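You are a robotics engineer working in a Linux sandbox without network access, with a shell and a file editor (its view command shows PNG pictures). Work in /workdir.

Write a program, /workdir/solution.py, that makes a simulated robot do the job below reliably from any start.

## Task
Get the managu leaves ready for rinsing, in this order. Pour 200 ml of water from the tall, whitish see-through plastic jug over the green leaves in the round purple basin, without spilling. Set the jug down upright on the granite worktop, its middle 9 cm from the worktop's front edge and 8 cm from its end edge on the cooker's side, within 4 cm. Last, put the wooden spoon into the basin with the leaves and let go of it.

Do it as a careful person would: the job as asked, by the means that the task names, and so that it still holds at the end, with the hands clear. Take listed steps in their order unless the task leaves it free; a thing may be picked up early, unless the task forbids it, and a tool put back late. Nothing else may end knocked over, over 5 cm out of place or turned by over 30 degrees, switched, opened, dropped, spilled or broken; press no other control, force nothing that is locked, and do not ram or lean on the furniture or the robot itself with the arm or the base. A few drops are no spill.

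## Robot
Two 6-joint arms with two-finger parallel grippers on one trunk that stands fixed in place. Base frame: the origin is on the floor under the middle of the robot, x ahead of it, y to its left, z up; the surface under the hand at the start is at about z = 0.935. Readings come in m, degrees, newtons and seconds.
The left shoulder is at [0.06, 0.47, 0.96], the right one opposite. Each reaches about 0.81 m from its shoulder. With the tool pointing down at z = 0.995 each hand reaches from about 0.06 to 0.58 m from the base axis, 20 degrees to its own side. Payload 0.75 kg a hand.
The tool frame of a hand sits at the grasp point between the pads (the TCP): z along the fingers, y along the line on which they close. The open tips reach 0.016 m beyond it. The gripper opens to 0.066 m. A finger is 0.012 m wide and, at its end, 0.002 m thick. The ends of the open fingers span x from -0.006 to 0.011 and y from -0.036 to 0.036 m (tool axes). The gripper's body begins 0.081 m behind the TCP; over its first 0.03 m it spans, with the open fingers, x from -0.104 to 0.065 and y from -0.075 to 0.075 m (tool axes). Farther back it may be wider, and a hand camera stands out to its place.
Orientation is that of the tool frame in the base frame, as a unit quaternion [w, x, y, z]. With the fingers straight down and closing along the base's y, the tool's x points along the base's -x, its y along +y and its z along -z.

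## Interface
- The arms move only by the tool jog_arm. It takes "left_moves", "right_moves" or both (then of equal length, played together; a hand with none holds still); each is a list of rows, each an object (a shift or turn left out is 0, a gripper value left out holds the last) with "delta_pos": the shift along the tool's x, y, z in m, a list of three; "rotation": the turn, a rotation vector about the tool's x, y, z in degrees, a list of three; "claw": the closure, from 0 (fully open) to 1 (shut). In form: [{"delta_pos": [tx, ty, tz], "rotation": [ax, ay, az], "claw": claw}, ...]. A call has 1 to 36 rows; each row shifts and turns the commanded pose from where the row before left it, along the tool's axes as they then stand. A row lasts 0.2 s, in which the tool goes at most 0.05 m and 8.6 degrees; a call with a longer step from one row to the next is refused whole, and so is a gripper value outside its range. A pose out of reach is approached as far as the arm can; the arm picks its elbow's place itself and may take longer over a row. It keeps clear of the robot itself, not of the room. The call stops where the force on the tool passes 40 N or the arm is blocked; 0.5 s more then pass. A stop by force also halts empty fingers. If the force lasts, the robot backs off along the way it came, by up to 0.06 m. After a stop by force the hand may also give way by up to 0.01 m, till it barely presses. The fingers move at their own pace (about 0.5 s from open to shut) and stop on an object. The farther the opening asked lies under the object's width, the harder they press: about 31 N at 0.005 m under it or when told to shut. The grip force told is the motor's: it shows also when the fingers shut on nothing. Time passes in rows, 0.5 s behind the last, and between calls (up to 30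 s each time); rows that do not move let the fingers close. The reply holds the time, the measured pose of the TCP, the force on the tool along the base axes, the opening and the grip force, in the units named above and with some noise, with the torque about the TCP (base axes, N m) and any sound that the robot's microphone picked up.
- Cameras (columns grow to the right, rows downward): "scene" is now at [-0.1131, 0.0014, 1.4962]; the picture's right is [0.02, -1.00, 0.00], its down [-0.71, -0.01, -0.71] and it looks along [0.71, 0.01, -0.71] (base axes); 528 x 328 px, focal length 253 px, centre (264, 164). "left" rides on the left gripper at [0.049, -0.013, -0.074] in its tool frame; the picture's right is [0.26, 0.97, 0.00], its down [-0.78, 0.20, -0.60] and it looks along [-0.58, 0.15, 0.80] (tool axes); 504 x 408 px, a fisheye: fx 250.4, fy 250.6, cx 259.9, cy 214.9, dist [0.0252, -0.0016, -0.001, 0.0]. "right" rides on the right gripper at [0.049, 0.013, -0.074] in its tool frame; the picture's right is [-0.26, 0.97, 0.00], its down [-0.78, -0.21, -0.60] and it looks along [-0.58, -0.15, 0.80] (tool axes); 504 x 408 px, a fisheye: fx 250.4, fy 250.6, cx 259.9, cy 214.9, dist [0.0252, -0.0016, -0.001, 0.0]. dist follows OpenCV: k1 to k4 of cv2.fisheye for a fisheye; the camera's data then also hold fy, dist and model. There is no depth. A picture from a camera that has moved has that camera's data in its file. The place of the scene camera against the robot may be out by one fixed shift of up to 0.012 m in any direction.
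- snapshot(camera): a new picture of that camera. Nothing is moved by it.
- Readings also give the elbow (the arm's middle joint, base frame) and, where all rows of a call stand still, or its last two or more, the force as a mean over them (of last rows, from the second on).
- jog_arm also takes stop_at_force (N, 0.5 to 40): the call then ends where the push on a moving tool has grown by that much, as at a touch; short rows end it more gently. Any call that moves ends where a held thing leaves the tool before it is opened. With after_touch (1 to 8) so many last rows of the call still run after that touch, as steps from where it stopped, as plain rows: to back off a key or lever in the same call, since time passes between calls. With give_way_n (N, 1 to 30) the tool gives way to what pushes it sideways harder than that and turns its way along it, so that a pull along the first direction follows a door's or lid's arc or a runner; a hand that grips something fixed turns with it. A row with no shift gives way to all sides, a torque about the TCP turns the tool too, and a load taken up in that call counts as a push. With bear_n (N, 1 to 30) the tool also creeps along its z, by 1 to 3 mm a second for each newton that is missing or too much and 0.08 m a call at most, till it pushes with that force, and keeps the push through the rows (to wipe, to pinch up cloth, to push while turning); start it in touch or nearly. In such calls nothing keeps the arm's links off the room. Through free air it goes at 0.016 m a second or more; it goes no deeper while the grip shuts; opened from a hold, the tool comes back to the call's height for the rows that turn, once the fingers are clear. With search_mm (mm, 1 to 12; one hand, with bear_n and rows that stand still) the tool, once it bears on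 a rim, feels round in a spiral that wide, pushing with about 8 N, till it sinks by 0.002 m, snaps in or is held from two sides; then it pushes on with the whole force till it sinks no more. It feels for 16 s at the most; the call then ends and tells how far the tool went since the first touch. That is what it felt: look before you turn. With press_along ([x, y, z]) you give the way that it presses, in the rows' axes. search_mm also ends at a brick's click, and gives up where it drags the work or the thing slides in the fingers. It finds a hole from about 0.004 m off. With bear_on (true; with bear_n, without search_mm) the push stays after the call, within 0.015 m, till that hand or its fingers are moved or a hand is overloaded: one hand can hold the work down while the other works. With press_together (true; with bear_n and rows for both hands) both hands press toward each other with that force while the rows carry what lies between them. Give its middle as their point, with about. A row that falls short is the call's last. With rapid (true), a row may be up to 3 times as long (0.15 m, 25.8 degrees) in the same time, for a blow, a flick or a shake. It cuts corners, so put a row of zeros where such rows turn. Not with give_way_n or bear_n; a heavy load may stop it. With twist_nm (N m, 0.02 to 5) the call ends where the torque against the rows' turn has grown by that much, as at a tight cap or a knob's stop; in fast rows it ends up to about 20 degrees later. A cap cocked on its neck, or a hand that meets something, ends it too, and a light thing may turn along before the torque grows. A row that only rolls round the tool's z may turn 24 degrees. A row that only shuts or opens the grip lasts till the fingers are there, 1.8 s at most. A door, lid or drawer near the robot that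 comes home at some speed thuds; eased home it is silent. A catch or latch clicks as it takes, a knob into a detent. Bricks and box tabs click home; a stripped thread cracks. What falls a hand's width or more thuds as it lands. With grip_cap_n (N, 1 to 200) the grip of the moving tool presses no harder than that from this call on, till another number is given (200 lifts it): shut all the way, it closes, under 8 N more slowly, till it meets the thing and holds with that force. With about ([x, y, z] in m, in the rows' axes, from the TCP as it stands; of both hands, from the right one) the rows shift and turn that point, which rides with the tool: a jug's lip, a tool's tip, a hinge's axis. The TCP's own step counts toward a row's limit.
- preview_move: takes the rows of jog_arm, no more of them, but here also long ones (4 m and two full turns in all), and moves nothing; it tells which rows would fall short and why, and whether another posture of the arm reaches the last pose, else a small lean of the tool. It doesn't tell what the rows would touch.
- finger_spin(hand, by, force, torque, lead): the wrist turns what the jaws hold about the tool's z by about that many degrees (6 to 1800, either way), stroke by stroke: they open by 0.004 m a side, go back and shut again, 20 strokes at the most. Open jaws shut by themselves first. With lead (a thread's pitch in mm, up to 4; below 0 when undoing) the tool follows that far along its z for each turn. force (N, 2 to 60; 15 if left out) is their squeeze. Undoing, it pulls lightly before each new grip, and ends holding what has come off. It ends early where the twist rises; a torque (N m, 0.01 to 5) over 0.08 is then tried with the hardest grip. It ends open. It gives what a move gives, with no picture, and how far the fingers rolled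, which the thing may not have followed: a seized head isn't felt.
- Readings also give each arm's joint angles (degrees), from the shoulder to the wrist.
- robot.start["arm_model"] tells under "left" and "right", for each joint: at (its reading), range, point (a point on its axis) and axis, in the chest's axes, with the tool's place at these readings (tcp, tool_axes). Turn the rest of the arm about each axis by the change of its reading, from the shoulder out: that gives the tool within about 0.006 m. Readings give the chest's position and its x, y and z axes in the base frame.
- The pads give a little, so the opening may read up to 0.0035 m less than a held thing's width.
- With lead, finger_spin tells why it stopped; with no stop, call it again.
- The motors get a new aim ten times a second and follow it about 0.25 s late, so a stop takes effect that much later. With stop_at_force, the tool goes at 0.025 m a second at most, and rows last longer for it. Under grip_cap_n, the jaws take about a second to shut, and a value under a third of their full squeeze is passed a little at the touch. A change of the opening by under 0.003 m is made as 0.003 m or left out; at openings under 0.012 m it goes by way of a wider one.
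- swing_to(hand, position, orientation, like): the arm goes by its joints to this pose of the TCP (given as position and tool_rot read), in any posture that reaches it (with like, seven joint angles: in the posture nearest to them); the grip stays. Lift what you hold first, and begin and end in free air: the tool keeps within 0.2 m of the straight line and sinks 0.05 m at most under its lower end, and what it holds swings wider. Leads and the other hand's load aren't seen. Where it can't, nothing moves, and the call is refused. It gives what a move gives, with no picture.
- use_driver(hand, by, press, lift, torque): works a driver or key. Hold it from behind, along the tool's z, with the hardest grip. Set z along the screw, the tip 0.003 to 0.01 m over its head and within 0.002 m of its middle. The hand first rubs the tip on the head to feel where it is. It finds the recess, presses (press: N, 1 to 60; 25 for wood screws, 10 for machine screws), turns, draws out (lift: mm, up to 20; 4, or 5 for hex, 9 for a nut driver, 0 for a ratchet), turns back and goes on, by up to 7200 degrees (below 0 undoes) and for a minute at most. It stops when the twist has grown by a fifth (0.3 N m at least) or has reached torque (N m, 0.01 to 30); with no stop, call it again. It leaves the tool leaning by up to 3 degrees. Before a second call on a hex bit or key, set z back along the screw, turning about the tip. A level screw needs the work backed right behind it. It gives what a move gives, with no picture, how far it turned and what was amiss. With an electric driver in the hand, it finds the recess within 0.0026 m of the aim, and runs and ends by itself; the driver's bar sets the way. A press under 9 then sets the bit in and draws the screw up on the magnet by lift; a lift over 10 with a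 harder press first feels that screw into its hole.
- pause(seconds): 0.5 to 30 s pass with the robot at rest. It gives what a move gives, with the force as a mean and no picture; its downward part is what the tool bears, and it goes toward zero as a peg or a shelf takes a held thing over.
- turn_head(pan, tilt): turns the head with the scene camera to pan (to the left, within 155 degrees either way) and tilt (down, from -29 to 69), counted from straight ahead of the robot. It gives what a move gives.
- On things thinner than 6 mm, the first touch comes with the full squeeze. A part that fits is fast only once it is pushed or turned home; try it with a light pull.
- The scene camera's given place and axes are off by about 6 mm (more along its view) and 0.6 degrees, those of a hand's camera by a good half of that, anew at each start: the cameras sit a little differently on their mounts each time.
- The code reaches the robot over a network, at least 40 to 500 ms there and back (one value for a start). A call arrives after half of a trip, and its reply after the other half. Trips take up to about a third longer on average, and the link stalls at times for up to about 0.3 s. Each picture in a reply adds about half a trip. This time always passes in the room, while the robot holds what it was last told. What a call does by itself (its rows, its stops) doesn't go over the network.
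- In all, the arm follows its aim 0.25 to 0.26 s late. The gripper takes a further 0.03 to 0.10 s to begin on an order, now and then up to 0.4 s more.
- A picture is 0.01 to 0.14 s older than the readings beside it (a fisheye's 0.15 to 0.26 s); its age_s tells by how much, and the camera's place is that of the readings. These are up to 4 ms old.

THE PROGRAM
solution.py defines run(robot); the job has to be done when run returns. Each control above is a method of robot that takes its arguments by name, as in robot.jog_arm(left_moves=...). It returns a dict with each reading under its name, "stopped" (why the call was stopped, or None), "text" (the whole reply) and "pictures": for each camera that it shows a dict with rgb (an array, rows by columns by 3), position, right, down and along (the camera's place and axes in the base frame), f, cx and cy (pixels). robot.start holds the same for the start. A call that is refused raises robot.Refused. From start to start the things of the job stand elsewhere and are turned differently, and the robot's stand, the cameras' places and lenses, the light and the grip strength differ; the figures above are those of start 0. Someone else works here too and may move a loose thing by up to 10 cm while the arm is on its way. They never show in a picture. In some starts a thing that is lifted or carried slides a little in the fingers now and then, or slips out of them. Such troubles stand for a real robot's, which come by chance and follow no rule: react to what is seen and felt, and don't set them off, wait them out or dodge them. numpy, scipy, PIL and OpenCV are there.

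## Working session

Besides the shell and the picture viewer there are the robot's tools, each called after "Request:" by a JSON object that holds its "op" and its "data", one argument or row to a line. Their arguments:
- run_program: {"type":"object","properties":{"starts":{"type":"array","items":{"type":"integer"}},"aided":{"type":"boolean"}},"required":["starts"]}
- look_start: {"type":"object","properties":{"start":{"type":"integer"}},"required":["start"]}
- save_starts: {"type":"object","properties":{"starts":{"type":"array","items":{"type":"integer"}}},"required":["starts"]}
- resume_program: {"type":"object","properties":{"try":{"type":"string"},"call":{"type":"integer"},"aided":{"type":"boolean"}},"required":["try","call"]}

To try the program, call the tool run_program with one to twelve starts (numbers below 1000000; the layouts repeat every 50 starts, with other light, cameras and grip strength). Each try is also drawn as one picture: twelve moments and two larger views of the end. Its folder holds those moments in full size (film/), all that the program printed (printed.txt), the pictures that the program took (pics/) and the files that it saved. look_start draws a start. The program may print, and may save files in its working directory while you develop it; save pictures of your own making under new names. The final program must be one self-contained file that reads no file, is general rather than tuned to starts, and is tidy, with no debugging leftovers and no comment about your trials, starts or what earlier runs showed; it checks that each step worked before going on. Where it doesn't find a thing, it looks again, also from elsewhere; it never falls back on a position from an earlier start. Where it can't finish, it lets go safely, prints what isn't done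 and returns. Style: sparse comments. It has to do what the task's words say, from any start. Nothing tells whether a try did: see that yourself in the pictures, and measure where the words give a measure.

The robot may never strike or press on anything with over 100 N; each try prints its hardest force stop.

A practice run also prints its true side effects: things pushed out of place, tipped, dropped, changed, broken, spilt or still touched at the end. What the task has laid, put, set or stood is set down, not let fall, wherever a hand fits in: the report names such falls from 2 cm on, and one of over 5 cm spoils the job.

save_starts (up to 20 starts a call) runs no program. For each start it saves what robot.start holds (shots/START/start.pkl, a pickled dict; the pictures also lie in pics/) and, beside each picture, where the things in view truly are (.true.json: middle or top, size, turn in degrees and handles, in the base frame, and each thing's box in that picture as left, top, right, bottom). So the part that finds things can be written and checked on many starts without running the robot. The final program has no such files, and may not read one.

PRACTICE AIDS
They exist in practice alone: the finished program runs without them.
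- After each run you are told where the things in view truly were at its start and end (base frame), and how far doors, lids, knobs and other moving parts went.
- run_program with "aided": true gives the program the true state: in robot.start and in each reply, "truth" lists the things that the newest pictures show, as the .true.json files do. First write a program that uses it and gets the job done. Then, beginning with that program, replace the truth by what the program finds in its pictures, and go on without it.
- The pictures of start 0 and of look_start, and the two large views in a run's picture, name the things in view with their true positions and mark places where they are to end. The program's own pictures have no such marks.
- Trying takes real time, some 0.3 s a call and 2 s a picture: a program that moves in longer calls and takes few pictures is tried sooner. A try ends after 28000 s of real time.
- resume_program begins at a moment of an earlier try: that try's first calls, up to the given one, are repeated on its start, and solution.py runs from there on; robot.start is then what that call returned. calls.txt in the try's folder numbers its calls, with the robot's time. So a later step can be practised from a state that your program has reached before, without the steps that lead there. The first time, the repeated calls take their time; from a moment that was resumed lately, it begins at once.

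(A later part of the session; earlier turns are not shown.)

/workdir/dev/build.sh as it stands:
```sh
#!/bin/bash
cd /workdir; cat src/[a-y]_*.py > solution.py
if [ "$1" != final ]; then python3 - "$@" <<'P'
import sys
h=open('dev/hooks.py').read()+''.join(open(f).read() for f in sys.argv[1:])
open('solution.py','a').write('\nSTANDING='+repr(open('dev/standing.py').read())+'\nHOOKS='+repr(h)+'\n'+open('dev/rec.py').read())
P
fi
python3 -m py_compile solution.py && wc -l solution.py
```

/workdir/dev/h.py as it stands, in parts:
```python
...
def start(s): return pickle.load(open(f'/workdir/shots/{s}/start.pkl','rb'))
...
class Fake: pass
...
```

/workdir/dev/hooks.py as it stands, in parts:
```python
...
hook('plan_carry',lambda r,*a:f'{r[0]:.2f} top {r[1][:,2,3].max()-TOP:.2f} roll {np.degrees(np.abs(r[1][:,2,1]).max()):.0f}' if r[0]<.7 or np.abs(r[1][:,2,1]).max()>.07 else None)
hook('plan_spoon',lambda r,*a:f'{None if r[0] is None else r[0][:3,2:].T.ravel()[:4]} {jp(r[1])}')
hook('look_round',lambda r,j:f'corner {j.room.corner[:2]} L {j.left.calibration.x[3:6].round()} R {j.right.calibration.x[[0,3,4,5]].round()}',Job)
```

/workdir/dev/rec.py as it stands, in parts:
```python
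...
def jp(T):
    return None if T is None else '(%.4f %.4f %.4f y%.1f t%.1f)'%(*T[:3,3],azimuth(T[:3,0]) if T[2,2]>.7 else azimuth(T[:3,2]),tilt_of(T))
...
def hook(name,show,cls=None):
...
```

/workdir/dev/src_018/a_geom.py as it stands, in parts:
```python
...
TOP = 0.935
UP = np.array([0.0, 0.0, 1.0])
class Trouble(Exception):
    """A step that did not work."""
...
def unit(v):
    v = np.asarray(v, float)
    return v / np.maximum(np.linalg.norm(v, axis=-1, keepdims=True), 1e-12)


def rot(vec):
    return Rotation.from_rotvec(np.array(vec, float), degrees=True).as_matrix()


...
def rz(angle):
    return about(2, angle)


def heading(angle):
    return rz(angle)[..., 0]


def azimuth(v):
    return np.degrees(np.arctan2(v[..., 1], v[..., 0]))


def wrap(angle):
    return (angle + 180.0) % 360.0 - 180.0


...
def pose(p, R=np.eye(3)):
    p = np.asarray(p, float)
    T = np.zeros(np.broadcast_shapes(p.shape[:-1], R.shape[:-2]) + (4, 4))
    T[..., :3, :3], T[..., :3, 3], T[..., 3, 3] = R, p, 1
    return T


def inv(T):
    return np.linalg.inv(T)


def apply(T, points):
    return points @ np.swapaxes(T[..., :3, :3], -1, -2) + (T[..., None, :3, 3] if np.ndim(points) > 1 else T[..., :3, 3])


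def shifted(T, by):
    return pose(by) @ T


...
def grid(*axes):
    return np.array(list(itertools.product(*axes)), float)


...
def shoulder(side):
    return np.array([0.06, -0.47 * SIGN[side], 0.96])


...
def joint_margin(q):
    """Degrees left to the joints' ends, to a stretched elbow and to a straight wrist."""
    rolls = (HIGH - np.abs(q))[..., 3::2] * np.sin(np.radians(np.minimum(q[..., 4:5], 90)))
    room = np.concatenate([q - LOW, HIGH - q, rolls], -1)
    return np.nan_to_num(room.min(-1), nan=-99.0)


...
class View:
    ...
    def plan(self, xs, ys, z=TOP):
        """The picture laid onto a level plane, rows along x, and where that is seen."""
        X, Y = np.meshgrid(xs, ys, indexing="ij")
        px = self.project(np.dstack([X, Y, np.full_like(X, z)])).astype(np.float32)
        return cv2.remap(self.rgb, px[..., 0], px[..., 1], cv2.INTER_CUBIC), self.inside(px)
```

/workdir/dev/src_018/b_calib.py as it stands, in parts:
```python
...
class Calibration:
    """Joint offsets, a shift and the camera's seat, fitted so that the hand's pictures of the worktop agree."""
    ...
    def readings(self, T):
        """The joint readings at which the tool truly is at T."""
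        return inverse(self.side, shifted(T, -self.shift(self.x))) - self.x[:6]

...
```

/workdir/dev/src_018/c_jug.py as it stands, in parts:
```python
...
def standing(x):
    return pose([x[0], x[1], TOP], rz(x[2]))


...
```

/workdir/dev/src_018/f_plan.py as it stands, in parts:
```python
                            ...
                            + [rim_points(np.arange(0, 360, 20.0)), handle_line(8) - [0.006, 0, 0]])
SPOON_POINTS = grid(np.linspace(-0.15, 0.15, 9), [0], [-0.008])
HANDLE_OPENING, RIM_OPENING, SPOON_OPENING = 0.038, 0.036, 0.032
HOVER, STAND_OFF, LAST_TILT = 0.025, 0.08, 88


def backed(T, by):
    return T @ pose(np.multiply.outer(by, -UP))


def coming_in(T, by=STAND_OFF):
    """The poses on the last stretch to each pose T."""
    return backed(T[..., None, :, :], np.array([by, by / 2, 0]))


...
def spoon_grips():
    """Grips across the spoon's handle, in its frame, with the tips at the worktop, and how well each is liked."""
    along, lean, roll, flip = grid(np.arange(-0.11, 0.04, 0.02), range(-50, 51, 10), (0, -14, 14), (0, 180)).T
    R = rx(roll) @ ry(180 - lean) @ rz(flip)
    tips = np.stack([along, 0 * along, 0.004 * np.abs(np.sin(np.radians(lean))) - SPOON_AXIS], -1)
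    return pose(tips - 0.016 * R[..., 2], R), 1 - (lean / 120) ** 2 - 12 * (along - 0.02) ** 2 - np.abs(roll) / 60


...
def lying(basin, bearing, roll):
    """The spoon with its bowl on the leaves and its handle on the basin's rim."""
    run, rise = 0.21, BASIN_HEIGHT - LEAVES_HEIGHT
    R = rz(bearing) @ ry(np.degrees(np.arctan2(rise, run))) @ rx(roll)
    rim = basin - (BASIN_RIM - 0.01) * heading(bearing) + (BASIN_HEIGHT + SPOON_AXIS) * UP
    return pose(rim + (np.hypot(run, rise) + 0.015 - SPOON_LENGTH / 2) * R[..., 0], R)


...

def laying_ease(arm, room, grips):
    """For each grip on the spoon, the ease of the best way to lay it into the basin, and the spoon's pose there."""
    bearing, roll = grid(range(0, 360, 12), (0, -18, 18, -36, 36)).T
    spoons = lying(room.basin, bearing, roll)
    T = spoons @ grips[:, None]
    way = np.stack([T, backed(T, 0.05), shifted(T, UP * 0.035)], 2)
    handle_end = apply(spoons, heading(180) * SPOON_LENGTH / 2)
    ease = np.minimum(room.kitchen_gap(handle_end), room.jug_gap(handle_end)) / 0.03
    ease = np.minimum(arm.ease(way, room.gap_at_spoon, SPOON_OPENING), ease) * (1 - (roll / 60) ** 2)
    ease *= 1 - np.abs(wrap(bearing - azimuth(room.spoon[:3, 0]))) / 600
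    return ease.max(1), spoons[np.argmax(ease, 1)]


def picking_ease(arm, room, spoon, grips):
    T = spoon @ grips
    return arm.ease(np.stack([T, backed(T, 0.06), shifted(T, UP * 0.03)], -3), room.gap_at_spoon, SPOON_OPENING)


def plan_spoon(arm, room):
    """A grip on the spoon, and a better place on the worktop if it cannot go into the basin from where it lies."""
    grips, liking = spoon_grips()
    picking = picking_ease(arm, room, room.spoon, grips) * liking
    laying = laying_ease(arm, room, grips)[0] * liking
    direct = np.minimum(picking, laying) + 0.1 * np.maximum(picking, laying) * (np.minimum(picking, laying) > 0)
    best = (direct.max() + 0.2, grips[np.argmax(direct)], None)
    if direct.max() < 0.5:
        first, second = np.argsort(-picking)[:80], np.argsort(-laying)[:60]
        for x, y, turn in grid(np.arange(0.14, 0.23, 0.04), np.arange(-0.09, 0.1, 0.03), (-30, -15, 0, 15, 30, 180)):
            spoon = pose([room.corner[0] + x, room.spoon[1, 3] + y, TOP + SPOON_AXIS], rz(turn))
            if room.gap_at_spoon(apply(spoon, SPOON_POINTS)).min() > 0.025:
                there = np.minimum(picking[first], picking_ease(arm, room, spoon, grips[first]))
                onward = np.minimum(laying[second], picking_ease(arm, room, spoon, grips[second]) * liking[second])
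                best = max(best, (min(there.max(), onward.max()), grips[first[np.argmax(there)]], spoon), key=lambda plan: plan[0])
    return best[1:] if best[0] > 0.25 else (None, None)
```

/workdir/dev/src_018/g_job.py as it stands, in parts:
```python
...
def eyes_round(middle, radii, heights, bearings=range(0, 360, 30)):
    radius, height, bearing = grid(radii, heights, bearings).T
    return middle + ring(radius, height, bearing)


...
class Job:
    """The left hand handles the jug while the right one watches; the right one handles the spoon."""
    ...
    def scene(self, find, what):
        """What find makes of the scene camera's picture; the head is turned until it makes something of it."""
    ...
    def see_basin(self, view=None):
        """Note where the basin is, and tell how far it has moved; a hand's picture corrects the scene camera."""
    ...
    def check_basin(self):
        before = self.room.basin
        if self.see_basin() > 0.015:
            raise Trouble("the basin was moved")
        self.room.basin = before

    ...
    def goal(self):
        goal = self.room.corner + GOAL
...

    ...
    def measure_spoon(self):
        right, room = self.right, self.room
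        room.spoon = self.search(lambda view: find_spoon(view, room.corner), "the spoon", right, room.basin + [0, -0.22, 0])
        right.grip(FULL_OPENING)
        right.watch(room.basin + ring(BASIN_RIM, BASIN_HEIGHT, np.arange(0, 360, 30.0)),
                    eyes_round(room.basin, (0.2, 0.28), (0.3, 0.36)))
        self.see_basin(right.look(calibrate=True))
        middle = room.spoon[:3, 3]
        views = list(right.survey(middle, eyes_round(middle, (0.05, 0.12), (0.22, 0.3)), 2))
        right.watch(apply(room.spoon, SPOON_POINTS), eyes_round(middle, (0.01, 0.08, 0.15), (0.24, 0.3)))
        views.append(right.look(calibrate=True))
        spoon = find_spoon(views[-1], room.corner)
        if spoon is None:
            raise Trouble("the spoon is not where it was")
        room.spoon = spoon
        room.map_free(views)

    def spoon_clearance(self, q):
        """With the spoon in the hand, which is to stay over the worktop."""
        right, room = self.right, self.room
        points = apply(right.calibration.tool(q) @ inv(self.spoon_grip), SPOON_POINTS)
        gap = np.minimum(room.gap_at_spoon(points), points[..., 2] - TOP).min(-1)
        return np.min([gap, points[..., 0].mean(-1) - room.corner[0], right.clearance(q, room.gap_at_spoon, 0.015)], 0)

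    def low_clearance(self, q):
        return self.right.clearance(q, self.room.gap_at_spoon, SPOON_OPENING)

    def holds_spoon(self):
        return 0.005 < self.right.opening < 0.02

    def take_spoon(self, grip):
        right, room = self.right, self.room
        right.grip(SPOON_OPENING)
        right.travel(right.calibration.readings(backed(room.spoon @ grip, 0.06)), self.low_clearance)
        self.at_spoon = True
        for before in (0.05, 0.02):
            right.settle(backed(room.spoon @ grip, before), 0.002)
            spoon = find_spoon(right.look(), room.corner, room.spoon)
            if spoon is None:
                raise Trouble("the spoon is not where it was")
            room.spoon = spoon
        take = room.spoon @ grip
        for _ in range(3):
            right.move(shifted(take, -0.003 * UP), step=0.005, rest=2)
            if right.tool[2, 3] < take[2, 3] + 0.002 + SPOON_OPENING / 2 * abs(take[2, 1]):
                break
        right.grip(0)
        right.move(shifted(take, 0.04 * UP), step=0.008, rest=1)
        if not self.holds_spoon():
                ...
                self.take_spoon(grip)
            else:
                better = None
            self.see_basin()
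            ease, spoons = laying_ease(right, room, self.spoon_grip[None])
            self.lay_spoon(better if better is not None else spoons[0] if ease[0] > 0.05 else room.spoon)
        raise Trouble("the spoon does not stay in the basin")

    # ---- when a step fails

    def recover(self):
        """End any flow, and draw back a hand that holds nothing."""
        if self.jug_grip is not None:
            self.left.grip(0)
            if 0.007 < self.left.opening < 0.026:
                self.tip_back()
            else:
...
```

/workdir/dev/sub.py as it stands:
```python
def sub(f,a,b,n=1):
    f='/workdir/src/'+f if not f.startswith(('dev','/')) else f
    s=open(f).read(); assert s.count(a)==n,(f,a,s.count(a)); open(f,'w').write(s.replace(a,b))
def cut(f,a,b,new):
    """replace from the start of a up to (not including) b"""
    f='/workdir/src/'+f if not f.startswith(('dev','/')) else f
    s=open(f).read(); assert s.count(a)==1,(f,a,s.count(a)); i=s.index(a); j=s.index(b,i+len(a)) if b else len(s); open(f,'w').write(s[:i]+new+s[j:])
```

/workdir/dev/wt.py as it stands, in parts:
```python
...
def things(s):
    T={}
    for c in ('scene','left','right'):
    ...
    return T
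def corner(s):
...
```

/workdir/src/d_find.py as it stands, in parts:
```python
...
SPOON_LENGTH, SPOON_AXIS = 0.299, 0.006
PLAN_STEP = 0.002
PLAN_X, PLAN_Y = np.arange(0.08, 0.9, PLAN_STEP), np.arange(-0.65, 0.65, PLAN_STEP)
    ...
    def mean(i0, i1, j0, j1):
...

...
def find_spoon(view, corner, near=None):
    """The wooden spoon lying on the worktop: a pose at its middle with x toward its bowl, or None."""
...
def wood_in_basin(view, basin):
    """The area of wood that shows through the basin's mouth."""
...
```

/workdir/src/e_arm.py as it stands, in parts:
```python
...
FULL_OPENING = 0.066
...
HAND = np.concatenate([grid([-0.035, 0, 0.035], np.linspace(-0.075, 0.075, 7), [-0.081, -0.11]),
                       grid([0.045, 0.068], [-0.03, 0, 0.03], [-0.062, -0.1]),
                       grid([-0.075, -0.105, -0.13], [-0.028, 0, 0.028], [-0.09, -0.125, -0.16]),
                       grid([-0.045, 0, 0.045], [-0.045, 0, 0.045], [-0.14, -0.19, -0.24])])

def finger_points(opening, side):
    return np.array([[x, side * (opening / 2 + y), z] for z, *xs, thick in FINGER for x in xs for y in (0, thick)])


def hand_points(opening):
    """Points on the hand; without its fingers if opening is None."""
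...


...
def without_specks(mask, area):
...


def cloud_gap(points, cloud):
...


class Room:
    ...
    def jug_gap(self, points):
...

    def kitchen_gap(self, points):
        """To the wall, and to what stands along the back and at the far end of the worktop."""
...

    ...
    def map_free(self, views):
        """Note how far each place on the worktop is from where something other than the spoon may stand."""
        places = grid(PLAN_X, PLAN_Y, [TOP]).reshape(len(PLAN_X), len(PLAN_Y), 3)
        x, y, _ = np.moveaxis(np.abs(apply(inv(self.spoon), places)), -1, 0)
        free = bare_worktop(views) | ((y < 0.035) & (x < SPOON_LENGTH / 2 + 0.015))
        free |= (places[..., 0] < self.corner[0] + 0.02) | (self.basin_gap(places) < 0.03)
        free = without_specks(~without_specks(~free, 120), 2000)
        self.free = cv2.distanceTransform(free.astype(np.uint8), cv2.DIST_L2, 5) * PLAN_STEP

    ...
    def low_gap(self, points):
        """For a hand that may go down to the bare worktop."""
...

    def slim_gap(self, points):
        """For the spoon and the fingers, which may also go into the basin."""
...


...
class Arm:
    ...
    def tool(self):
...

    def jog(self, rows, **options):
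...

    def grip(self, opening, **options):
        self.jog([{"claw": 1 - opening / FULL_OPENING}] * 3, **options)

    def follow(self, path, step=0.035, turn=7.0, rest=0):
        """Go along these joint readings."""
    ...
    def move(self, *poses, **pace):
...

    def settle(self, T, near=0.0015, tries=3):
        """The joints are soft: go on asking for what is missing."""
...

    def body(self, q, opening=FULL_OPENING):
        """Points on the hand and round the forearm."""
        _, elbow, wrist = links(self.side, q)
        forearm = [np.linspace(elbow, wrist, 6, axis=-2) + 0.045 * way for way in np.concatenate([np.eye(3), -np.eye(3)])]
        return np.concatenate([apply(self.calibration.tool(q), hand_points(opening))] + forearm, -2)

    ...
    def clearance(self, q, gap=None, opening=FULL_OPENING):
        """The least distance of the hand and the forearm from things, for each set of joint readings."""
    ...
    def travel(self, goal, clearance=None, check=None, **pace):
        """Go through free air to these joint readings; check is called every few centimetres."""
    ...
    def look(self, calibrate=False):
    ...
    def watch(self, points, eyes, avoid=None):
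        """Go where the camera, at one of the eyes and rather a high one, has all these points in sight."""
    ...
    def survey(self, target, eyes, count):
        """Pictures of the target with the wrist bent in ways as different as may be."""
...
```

```bash
cd /workdir; cat > dev/e7.py <<'E'
exec(open('/workdir/dev/sub.py').read())
sub('e_arm.py','''        free = without_specks(~without_specks(~free, 120), 2000)
        self.free = cv2.distanceTransform(free.astype(np.uint8), cv2.DIST_L2, 5) * PLAN_STEP''','''        free = cv2.morphologyEx(np.uint8(~without_specks(~free, 120)), cv2.MORPH_OPEN, np.ones((13, 13), np.uint8))
        self.free = cv2.distanceTransform(np.uint8(without_specks(free > 0, 2000)), cv2.DIST_L2, 5) * PLAN_STEP''')
sub('e_arm.py','''    def body(self, q''','''    def press_down(self, rows, force):
        self.jog(rows, bear_n=force, press_along=(-self.tool[2, :3]).tolist())

    def body(self, q''')
sub('e_arm.py','''        self.jog([{"claw": 1 - opening / FULL_OPENING}] * 3, **options)''','''        self.jog([claw(opening)] * 3)''')
sub('e_arm.py','def grip(self, opening, **options)','def grip(self, opening)')
sub('e_arm.py','''def finger_points(''','''def claw(opening):
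    return {"claw": 1 - opening / FULL_OPENING}


def finger_points(''')
sub('f_plan.py','''SPOON_POINTS = grid(np.linspace(-0.15, 0.15, 9), [0], [-0.008])''','''SPOON_POINTS = np.concatenate([grid(np.linspace(-0.15, 0.15, 21), [0], [-SPOON_AXIS]), grid([0.09, 0.12], [-0.024, 0.024], [0])])''')
cut('f_plan.py','def laying_ease(','','''def laying_ease(arm, room, grips):
    """For each grip on the spoon, the ease of the best way to lay it into the basin, and the spoon's pose there."""
    bearing, roll = grid(range(0, 360, 12), range(-45, 46, 15)).T
    spoons = lying(room.basin, bearing, roll)
    handle_end = apply(spoons, heading(180) * SPOON_LENGTH / 2)
    liking = np.minimum(np.minimum(room.kitchen_gap(handle_end), room.jug_gap(handle_end)) / 0.03, 1 - (roll / 70) ** 2)
    liking *= 1 - np.abs(wrap(bearing - azimuth(room.spoon[:3, 0]))) / 900
    T = spoons @ grips[:, None]
    ease = np.where((T[..., 2, 2] < -0.6) & (joint_margin(arm.calibration.readings(T)) > 3), np.maximum(liking, 0), 0)
    T = T[ease > 0]
    fingers = apply(coming_in(T, 0.04), hand_points(SPOON_OPENING)[len(HAND):])
    way = np.stack([T, backed(T, 0.05), shifted(T, UP * 0.03)], 1)
    ease[ease > 0] *= np.minimum(arm.ease(way, room.low_gap, None), room.slim_gap(fingers).min((1, 2), initial=1) / 0.01)
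    return ease.max(1), spoons[np.argmax(ease, 1)]


def picking_ease(arm, room, spoon, grips):
    T = spoon @ grips
    return arm.ease(np.stack([T, backed(T, 0.06), shifted(T, UP * 0.03)], -3), room.low_gap, SPOON_OPENING)


def aloft(arm, spoon, height, pull, level):
    """The spoon raised to this height, drawn toward the shoulder, and levelled to this share."""
    x = spoon[:3, 0]
    turned = pose(spoon[:3, 3], rot(level * np.degrees(np.arcsin(x[2])) * heading(azimuth(x) + 90)) @ spoon[:3, :3])
    inward = unit((shoulder(arm.side) - spoon[:3, 3]) * [1, 1, 0])
    return shifted(turned, max(TOP + height - apply(turned, SPOON_POINTS)[:, 2].min(), 0) * UP + pull * inward)


def plan_spoon_way(arm, room, start, end, grip):
    """The ease of the best way to carry the spoon from start to end, over the worktop, and its joint readings."""
    height, first, last, level = choices = grid(np.arange(0.03, 0.2, 0.04), (0, 0.05, 0.1), (0, 0.05, 0.1), (0, 1)).T
    stops = np.array([[start, aloft(arm, start, h, a, k), aloft(arm, end, h, b, k), end] for h, a, b, k in choices.T])
    stops = arm.calibration.readings(stops @ grip)
    t = np.linspace(0, 1, 17)[1:, None]
    paths = (stops[:, :-1, None] + t * np.diff(stops, axis=1)[:, :, None]).reshape(len(stops), -1, 6)
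    ease = np.minimum(joint_margin(paths).min(1) / 6, 1)
    q = paths[ease > 0]
    points = apply(arm.calibration.tool(q) @ inv(grip), SPOON_POINTS)
    gap = np.minimum(room.slim_gap(points), points[..., 2] - TOP).min(-1)
    gap = np.min([gap, points[..., 0].mean(-1) - room.corner[0], arm.clearance(q, room.low_gap, None)], 0)
    ease[ease > 0] = np.minimum(ease[ease > 0], (gap / np.interp(np.arange(48), [0, 12, 35, 47], [0.01, 0.025, 0.025, 0.01])).min(1))
    best = np.argmax(ease - (height + first + last) / 3 - np.nan_to_num(np.abs(np.diff(stops, axis=1)).sum((1, 2))) / 5000)
    return ease[best], paths[best]


def plan_spoon(arm, room):
    """A grip on the spoon, and a better place on the worktop if it cannot go into the basin from where it lies."""
    grips, liking = spoon_grips()
    picking = picking_ease(arm, room, room.spoon, grips) * liking
    laying, ends = laying_ease(arm, room, grips)
    laying *= liking
    direct = np.minimum(picking, laying) * (1 + 0.2 * np.maximum(picking, laying))
    plans = [(1.5 * direct[k], grips[k], ends[k], False) for k in np.argsort(-direct)[:8]]
    if direct.max() < 0.55:
        first, second = np.argsort(-picking)[:80], np.argsort(-laying)[:80]
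        for x, y, turn in grid(np.arange(0.1, 0.23, 0.04), np.arange(-0.09, 0.1, 0.03), (-30, -15, 0, 15, 30, 165, 180, 195)):
            spoon = pose([room.corner[0] + x, room.spoon[1, 3] + y, TOP + SPOON_AXIS], rz(turn))
            if room.low_gap(apply(spoon, SPOON_POINTS)).min() > 0.025 and (turn > 90 or x > 0.12):
                there = np.minimum(picking[first], picking_ease(arm, room, spoon, grips[first]))
                onward = np.minimum(laying[second], picking_ease(arm, room, spoon, grips[second]) * liking[second])
                worth = min(there.max(), onward.max()) * (1 + 0.2 * max(there.max(), onward.max()))
                plans.append((worth * (1 - abs(wrap(turn - azimuth(room.spoon[:3, 0]))) / 900), grips[first[np.argmax(there)]], spoon, True))
    for worth, grip, end, on_worktop in sorted(plans, key=lambda plan: -plan[0])[:30]:
        if worth > 0.08 and plan_spoon_way(arm, room, shifted(room.spoon, LIFT), shifted(end, LIFT), grip)[0] > 0.3:
            return grip, end if on_worktop else None
    return None, None
''')
sub('f_plan.py','HOVER, STAND_OFF, LAST_TILT = 0.025, 0.08, 88','HOVER, STAND_OFF, LAST_TILT = 0.025, 0.08, 88\nLIFT = 0.025 * UP')
cut('g_job.py','        views = list(right.survey(middle','    # ---- when a step fails','''        list(right.survey(middle, eyes_round(middle, (0.05, 0.12), (0.22, 0.3)), 2))
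        right.watch(apply(room.spoon, SPOON_POINTS), eyes_round(middle, (0.01, 0.08, 0.15), (0.24, 0.3)))
        spoon = find_spoon(right.look(calibrate=True), room.corner)
        if spoon is None:
            raise Trouble("the spoon is not where it was")
        room.spoon = spoon
        room.map_free(right.calibration.views[-10:])

    def low_clearance(self, q):
        def gap(points):
            return np.min([room.low_gap(points), points[..., 2] - TOP, cloud_gap(points, apply(room.spoon, SPOON_POINTS))], 0)

        room = self.room
        return self.right.clearance(q, gap, SPOON_OPENING)

    def holds_spoon(self):
        return 0.005 < self.right.opening < 0.02

    def take_spoon(self, grip):
        right, room = self.right, self.room
        right.grip(SPOON_OPENING)
        right.travel(right.calibration.readings(backed(room.spoon @ grip, 0.06)), self.low_clearance)
        self.at_spoon = True
        for before in (0.05, 0.022):
            right.settle(backed(room.spoon @ grip, before), 0.002)
            spoon = find_spoon(right.look(), room.corner, room.spoon)
            if spoon is None:
                raise Trouble("the spoon is not where it was")
            room.spoon = spoon
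        take = room.spoon @ grip
        right.move(shifted(take, (0.006 + SPOON_OPENING / 2 * abs(take[2, 1])) * UP), step=0.005)
        right.press_down([{}] * 7 + [claw(0.018)] * 6 + [claw(0)] * 4, 3)
        right.move(shifted(take, LIFT + 0.005 * UP), step=0.008, rest=1)
        if not self.holds_spoon():
            raise Trouble("the fingers missed the spoon")
        self.spoon_grip = grip

    def lay_spoon(self, spoon):
        right, room = self.right, self.room
        ease, path = plan_spoon_way(right, room, right.tool @ inv(self.spoon_grip), shifted(spoon, LIFT), self.spoon_grip)
        if ease < 0:
            raise Trouble("there is no free way for the spoon")
        right.follow(path, step=0.018, turn=5)
        right.settle(shifted(spoon, 0.018 * UP) @ self.spoon_grip, 0.002)
        self.check_basin()
        if not self.holds_spoon():
            raise Trouble("the spoon slipped out of the fingers")
        right.move(shifted(spoon, -0.002 * UP) @ self.spoon_grip, step=0.005, rest=3)
        room.spoon = spoon
        self.leave_spoon()

    def leave_spoon(self):
        right = self.right
        right.grip(0.026)
        self.spoon_grip = None
        right.move(backed(right.tool, 0.05), step=0.01)
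        self.at_spoon = False
        right.travel(right.home, self.low_clearance)

    def spoon_in_basin(self):
        self.see_basin()
        return self.scene(lambda view: wood_in_basin(view, self.room.basin), "the basin") > 8e-4

    def put_spoon_in(self):
        right, room = self.right, self.room
        for _ in range(4):
            better = None
            if self.spoon_grip is None:
                right.travel(right.home)
                if self.spoon_in_basin():
                    return
                self.measure_spoon()
                grip, better = plan_spoon(right, room)
                if grip is None:
                    raise Trouble("the spoon is out of reach")
                self.take_spoon(grip)
            self.see_basin()
            ease, spoons = laying_ease(right, room, self.spoon_grip[None])
            self.lay_spoon(better if better is not None else spoons[0] if ease[0] > 0.03 else room.spoon)
        raise Trouble("the spoon does not stay in the basin")

''')
E
python3 dev/e7.py; cat > dev/spf.py <<'E'
exec(open('/workdir/dev/h.py').read())
rng=np.random.default_rng(int(sys.argv[1])); jit=float(sys.argv[2])
def gs(g): return '(a%.2f l%d r%d f%d)'%(g[0,3]+.016*g[0,2],round(np.degrees(np.arcsin(g[0,2]))),round(np.degrees(np.arcsin(g[1,2]))),g[0,0]>0)
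for s in (map(int,sys.argv[3].split(',')) if len(sys.argv)>3 else range(40)):
    r=Fake(); r.start=start(s); job=Job(r); room=job.room; T=things(s); t0=time.time(); R=job.right
    if jit: R.calibration.x[:6]=rng.normal(size=6)*Calibration.SPREAD[:6]*[0,0,0,1,1,1]
    room.corner=np.array([*corner(s),TOP]); room.basin=np.array([*T['purple basin']['centre'][:2],TOP]); room.jug=standing([*job.goal()[:2],-80]); room.jug_doubt=0
    sp=T['wooden spoon']; room.spoon=pose([*sp['centre'][:2],TOP+SPOON_AXIS],rz(sp['yaw']))
    X,Y=np.meshgrid(PLAN_X,PLAN_Y,indexing='ij'); X=X-room.corner[0]; Y=Y-room.corner[1]
    room.free=np.maximum(np.min([np.hypot(X-a,Y-b)-.046 for a,b in ((.11,-.78),(.24,-.76),(.07,-.9),(.07,-.85),(.2,-.82),(.356,-.49),(.38,-.5),(.45,-.5),(.42,-.35),(.35,-.82),(.45,-.8))],0),0)
    msg=''
    for k in range(3):
        g,to=plan_spoon(R,room)
        if g is None: msg+=' NONE'; break
        p=picking_ease(R,room,room.spoon,g[None])[0]; msg+=' '+gs(g)+' pick %.2f'%p
        if to is None: l,e=laying_ease(R,room,g[None]); e=e[0]; msg+=' lay %.2f b%d roll%d'%(l[0],azimuth(e[:3,0]),np.degrees(np.arcsin(e[2,1]/.94)))
        else: e=to; msg+=' SHIFT y%d (%.2f %.2f)'%(azimuth(to[:3,0]),*(to-room.spoon)[:2,3])
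        w,path=plan_spoon_way(R,room,shifted(room.spoon,LIFT),shifted(e,LIFT),g); msg+=' way %.2f dq%d'%(w,np.ptp(path,axis=0).max())
        if to is None: break
        room.spoon=to; msg+=' |'
    print(s,'y%d'%sp['yaw'],msg,'%.0fs'%(time.time()-t0),flush=True)
E
(python3 dev/spf.py 0 0 $(seq -s, 0 19) > /tmp/a.txt 2>&1 &  python3 dev/spf.py 0 0 $(seq -s, 20 39) > /tmp/b.txt 2>&1; wait); cat /tmp/a.txt /tmp/b.txt
```

```text
0 y180  (a0.03 l0 r0 f0) pick 0.95 SHIFT y180 (-0.06 0.03) way 1.00 dq8 | (a-0.05 l10 r0 f1) pick 1.00 lay 0.66 b119 roll-30 way 0.71 dq70 5s
1 y180  (a-0.05 l0 r0 f0) pick 0.42 lay 0.92 b144 roll-15 way 0.73 dq55 5s
2 y180  (a-0.09 l0 r0 f1) pick 0.48 SHIFT y-165 (-0.02 -0.03) way 1.00 dq23 | (a-0.03 l0 r0 f1) pick 0.48 lay 0.75 b144 roll-15 way 0.79 dq68 9s
3 y-11  (a0.03 l-10 r14 f0) pick 1.00 SHIFT y0 (0.08 -0.03) way 1.00 dq31 | (a0.01 l20 r0 f1) pick 1.00 lay 1.00 b0 roll0 way 1.00 dq44 11s
4 y-12  (a-0.01 l20 r0 f1) pick 0.84 lay 0.95 b-12 roll15 way 0.99 dq77 3s
5 y-173  (a0.01 l0 r0 f1) pick 1.00 SHIFT y-29 (0.04 -0.03) way 1.00 dq150 | (a-0.01 l50 r0 f1) pick 0.98 lay 0.92 b36 roll0 way 1.00 dq84 4s
6 y-5  (a-0.01 l50 r0 f1) pick 1.00 lay 0.95 b36 roll0 way 1.00 dq57 1s
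7 y180  (a-0.11 l-20 r0 f1) pick 0.29 lay 0.61 b156 roll-15 way 0.43 dq46 5s
8 y179  (a0.01 l0 r14 f1) pick 1.00 SHIFT y-29 (0.02 0.06) way 1.00 dq158 | (a-0.03 l50 r0 f0) pick 1.00 lay 0.91 b48 roll0 way 1.00 dq103 3s
9 y180  (a0.03 l10 r0 f0) pick 0.88 lay 0.92 b144 roll-15 way 0.79 dq59 4s
10 y180  (a0.03 l10 r0 f0) pick 0.88 lay 0.92 b144 roll-15 way 0.91 dq58 4s
11 y176  (a-0.01 l20 r0 f0) pick 1.00 lay 0.74 b119 roll-30 way 0.66 dq63 2s
12 y167  (a0.01 l0 r0 f0) pick 1.00 SHIFT y29 (-0.01 0.00) way 1.00 dq136 | (a-0.11 l40 r0 f0) pick 1.00 lay 0.98 b48 roll0 way 1.00 dq86 3s
13 y-1  (a0.03 l10 r-14 f0) pick 0.89 lay 0.83 b156 roll0 way 0.56 dq138 4s
14 y-177  (a0.03 l10 r0 f1) pick 1.00 lay 0.96 b-144 roll0 way 1.00 dq64 6s
15 y5  (a-0.11 l30 r0 f0) pick 0.96 lay 0.95 b48 roll0 way 1.00 dq72 1s
16 y180  (a-0.05 l0 r-14 f0) pick 0.74 lay 0.63 b132 roll-15 way 1.00 dq70 4s
17 y-3  (a-0.01 l10 r0 f0) pick 0.91 lay 0.95 b0 roll15 way 1.00 dq41 5s
18 y174  (a-0.01 l20 r0 f0) pick 1.00 lay 0.74 b119 roll-30 way 1.00 dq63 2s
19 y-24  (a-0.01 l30 r0 f1) pick 0.72 lay 0.81 b-12 roll30 way 1.00 dq54 2s
20 y-175  NONE 2s
21 y-4  (a-0.01 l30 r0 f1) pick 1.00 lay 0.98 b12 roll0 way 1.00 dq56 4s
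22 y175  (a0.03 l0 r0 f0) pick 1.00 SHIFT y29 (-0.03 0.03) way 1.00 dq147 | (a-0.11 l40 r0 f0) pick 0.94 lay 0.98 b48 roll0 way 1.00 dq88 3s
23 y-14  (a-0.11 l30 r0 f1) pick 1.00 lay 0.97 b12 roll0 way 1.00 dq57 3s
24 y1  (a0.01 l20 r0 f1) pick 1.00 lay 0.95 b0 roll15 way 1.00 dq66 3s
25 y-8  (a-0.03 l20 r0 f0) pick 0.86 lay 0.93 b12 roll15 way 1.00 dq39 3s
26 y-175  (a0.03 l0 r0 f0) pick 1.00 SHIFT y165 (-0.18 0.03) way 1.00 dq38 | (a-0.01 l20 r0 f1) pick 1.00 lay 0.75 b119 roll-30 way 1.00 dq52 5s
27 y-8  (a-0.01 l20 r0 f1) pick 1.00 lay 1.00 b-12 roll0 way 1.00 dq76 4s
28 y-170  (a-0.03 l10 r0 f1) pick 0.66 lay 0.54 b144 roll-30 way 0.72 dq56 2s
29 y-170  (a0.01 l-10 r14 f1) pick 1.00 SHIFT y-14 (-0.05 0.03) way 1.00 dq162 | (a-0.11 l50 r0 f0) pick 0.97 lay 0.97 b12 roll0 way 1.00 dq53 3s
30 y-176  (a0.03 l-50 r0 f1) pick 0.31 SHIFT y165 (-0.10 0.00) way 1.00 dq53 | (a-0.03 l20 r0 f0) pick 0.23 lay 0.88 b96 roll-15 way 0.35 dq81 7s
31 y180  (a0.03 l10 r0 f0) pick 0.88 lay 0.72 b156 roll-15 way 0.46 dq44 3s
32 y3  (a-0.11 l40 r0 f1) pick 1.00 lay 0.99 b12 roll0 way 1.00 dq77 2s
33 y173  (a0.03 l20 r-13 f1) pick 1.00 lay 0.95 b132 roll0 way 0.83 dq68 4s
34 y-174  (a0.03 l-20 r0 f0) pick 1.00 SHIFT y180 (-0.03 -0.06) way 1.00 dq11 | (a0.01 l30 r0 f0) pick 1.00 lay 0.88 b108 roll-15 way 0.32 dq87 6s
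35 y155  (a0.01 l10 r0 f0) pick 1.00 SHIFT y29 (-0.01 0.00) way 1.00 dq129 | (a-0.11 l40 r0 f0) pick 1.00 lay 0.98 b48 roll0 way 1.00 dq86 3s
36 y156  (a0.03 l0 r0 f0) pick 1.00 SHIFT y14 (-0.00 -0.03) way 1.00 dq133 | (a-0.01 l50 r0 f1) pick 0.99 lay 0.97 b36 roll0 way 1.00 dq81 4s
37 y-1  (a-0.01 l30 r0 f1) pick 1.00 lay 0.93 b24 roll15 way 1.00 dq69 2s
38 y179  (a0.03 l-50 r0 f1) pick 0.90 SHIFT y165 (-0.05 0.03) way 1.00 dq23 | (a-0.01 l20 r0 f0) pick 0.82 lay 0.76 b132 roll-30 way 0.56 dq40 5s
39 y180  (a0.01 l0 r0 f0) pick 0.88 SHIFT y0 (-0.02 0.00) way 1.00 dq179 | (a-0.03 l50 r0 f1) pick 1.00 lay 0.97 b24 roll0 way 1.00 dq68 3s
```

```bash
cd /workdir; cat > dev/e7.py <<'E'
exec(open('/workdir/dev/sub.py').read())
sub('f_plan.py','np.arange(0.1, 0.23, 0.04)','np.arange(0.06, 0.23, 0.04)')
sub('f_plan.py','(turn > 90 or x > 0.12)','(turn < 90 or x > 0.08)')
sub('f_plan.py','''    return arm.ease(np.stack([T, backed(T, 0.06), shifted(T, UP * 0.03)], -3), room.low_gap, SPOON_OPENING)''','''    ease = arm.ease(np.stack([T, backed(T, 0.06), shifted(T, LIFT)], -3), room.low_gap, SPOON_OPENING)
    return np.minimum(ease, (backed(T, -0.016)[..., 0, 3] - room.corner[0] - 0.015) / 0.015)''')
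s=open('dev/hooks.py').read()
s=s.replace('''hook('plan_spoon',lambda r,*a:f'{None if r[0] is None else r[0][:3,2:].T.ravel()[:4]} {jp(r[1])}')''','''def gs(g): return '(a%.2f l%d r%d f%d)'%(g[0,3]+.016*g[0,2],round(np.degrees(np.arcsin(g[0,2]))),round(np.degrees(np.arcsin(g[1,2]))),g[0,0]>0)
hook('plan_spoon',lambda r,*a:f'{None if r[0] is None else gs(r[0])} {jp(r[1])}')
hook('take_spoon',lambda r,j,*a:f'op {j.right.opening:.4f}',Job)
hook('lay_spoon',lambda r,j,s:f'b{azimuth(s[:3,0]):.0f} roll {np.degrees(np.arcsin(s[2,1]/.94)):.0f}',Job)''')
open('dev/hooks.py','w').write(s)
open('dev/x_spoon.py','w').write('''
Job.pour=lambda s:s.left.travel(s.left.home)
Job.place_jug=lambda s:None
''')
E
python3 dev/e7.py; python3 dev/spf.py 0 0 20,29,39,30,7,12,22,35; dev/build.sh dev/x_spoon.py
```

```text
20 y-175  (a0.01 l-10 r0 f1) pick 1.00 SHIFT y-29 (-0.10 0.00) way 0.48 dq146 | (a-0.01 l50 r0 f1) pick 1.00 lay 0.94 b24 roll0 way 1.00 dq76 4s
29 y-170  (a-0.01 l-20 r0 f1) pick 0.78 SHIFT y-29 (-0.13 0.00) way 0.74 dq143 | (a-0.01 l50 r0 f1) pick 1.00 lay 0.94 b24 roll0 way 1.00 dq74 4s
39 y180  (a0.03 l0 r0 f0) pick 0.95 SHIFT y-29 (-0.10 0.03) way 1.00 dq213 | (a-0.03 l50 r0 f1) pick 1.00 lay 0.94 b24 roll0 way 1.00 dq79 3s
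30 y-176  (a0.03 l-50 r0 f1) pick 0.31 SHIFT y165 (-0.10 0.00) way 1.00 dq53 | (a-0.03 l20 r0 f0) pick 0.23 lay 0.88 b96 roll-15 way 0.35 dq81 8s
7 y180  (a-0.11 l-20 r0 f1) pick 0.29 lay 0.61 b156 roll-15 way 0.43 dq46 5s
12 y167  (a0.01 l0 r0 f0) pick 1.00 SHIFT y29 (-0.01 0.00) way 1.00 dq136 | (a-0.11 l40 r0 f0) pick 1.00 lay 0.98 b48 roll0 way 1.00 dq86 4s
22 y175  (a0.03 l0 r0 f0) pick 1.00 SHIFT y29 (-0.03 0.03) way 1.00 dq147 | (a-0.11 l40 r0 f0) pick 0.94 lay 0.98 b48 roll0 way 1.00 dq88 3s
35 y155  (a0.01 l10 r0 f0) pick 1.00 SHIFT y29 (-0.01 0.00) way 1.00 dq129 | (a-0.11 l40 r0 f0) pick 1.00 lay 0.98 b48 roll0 way 1.00 dq86 4s
1794 solution.py
```

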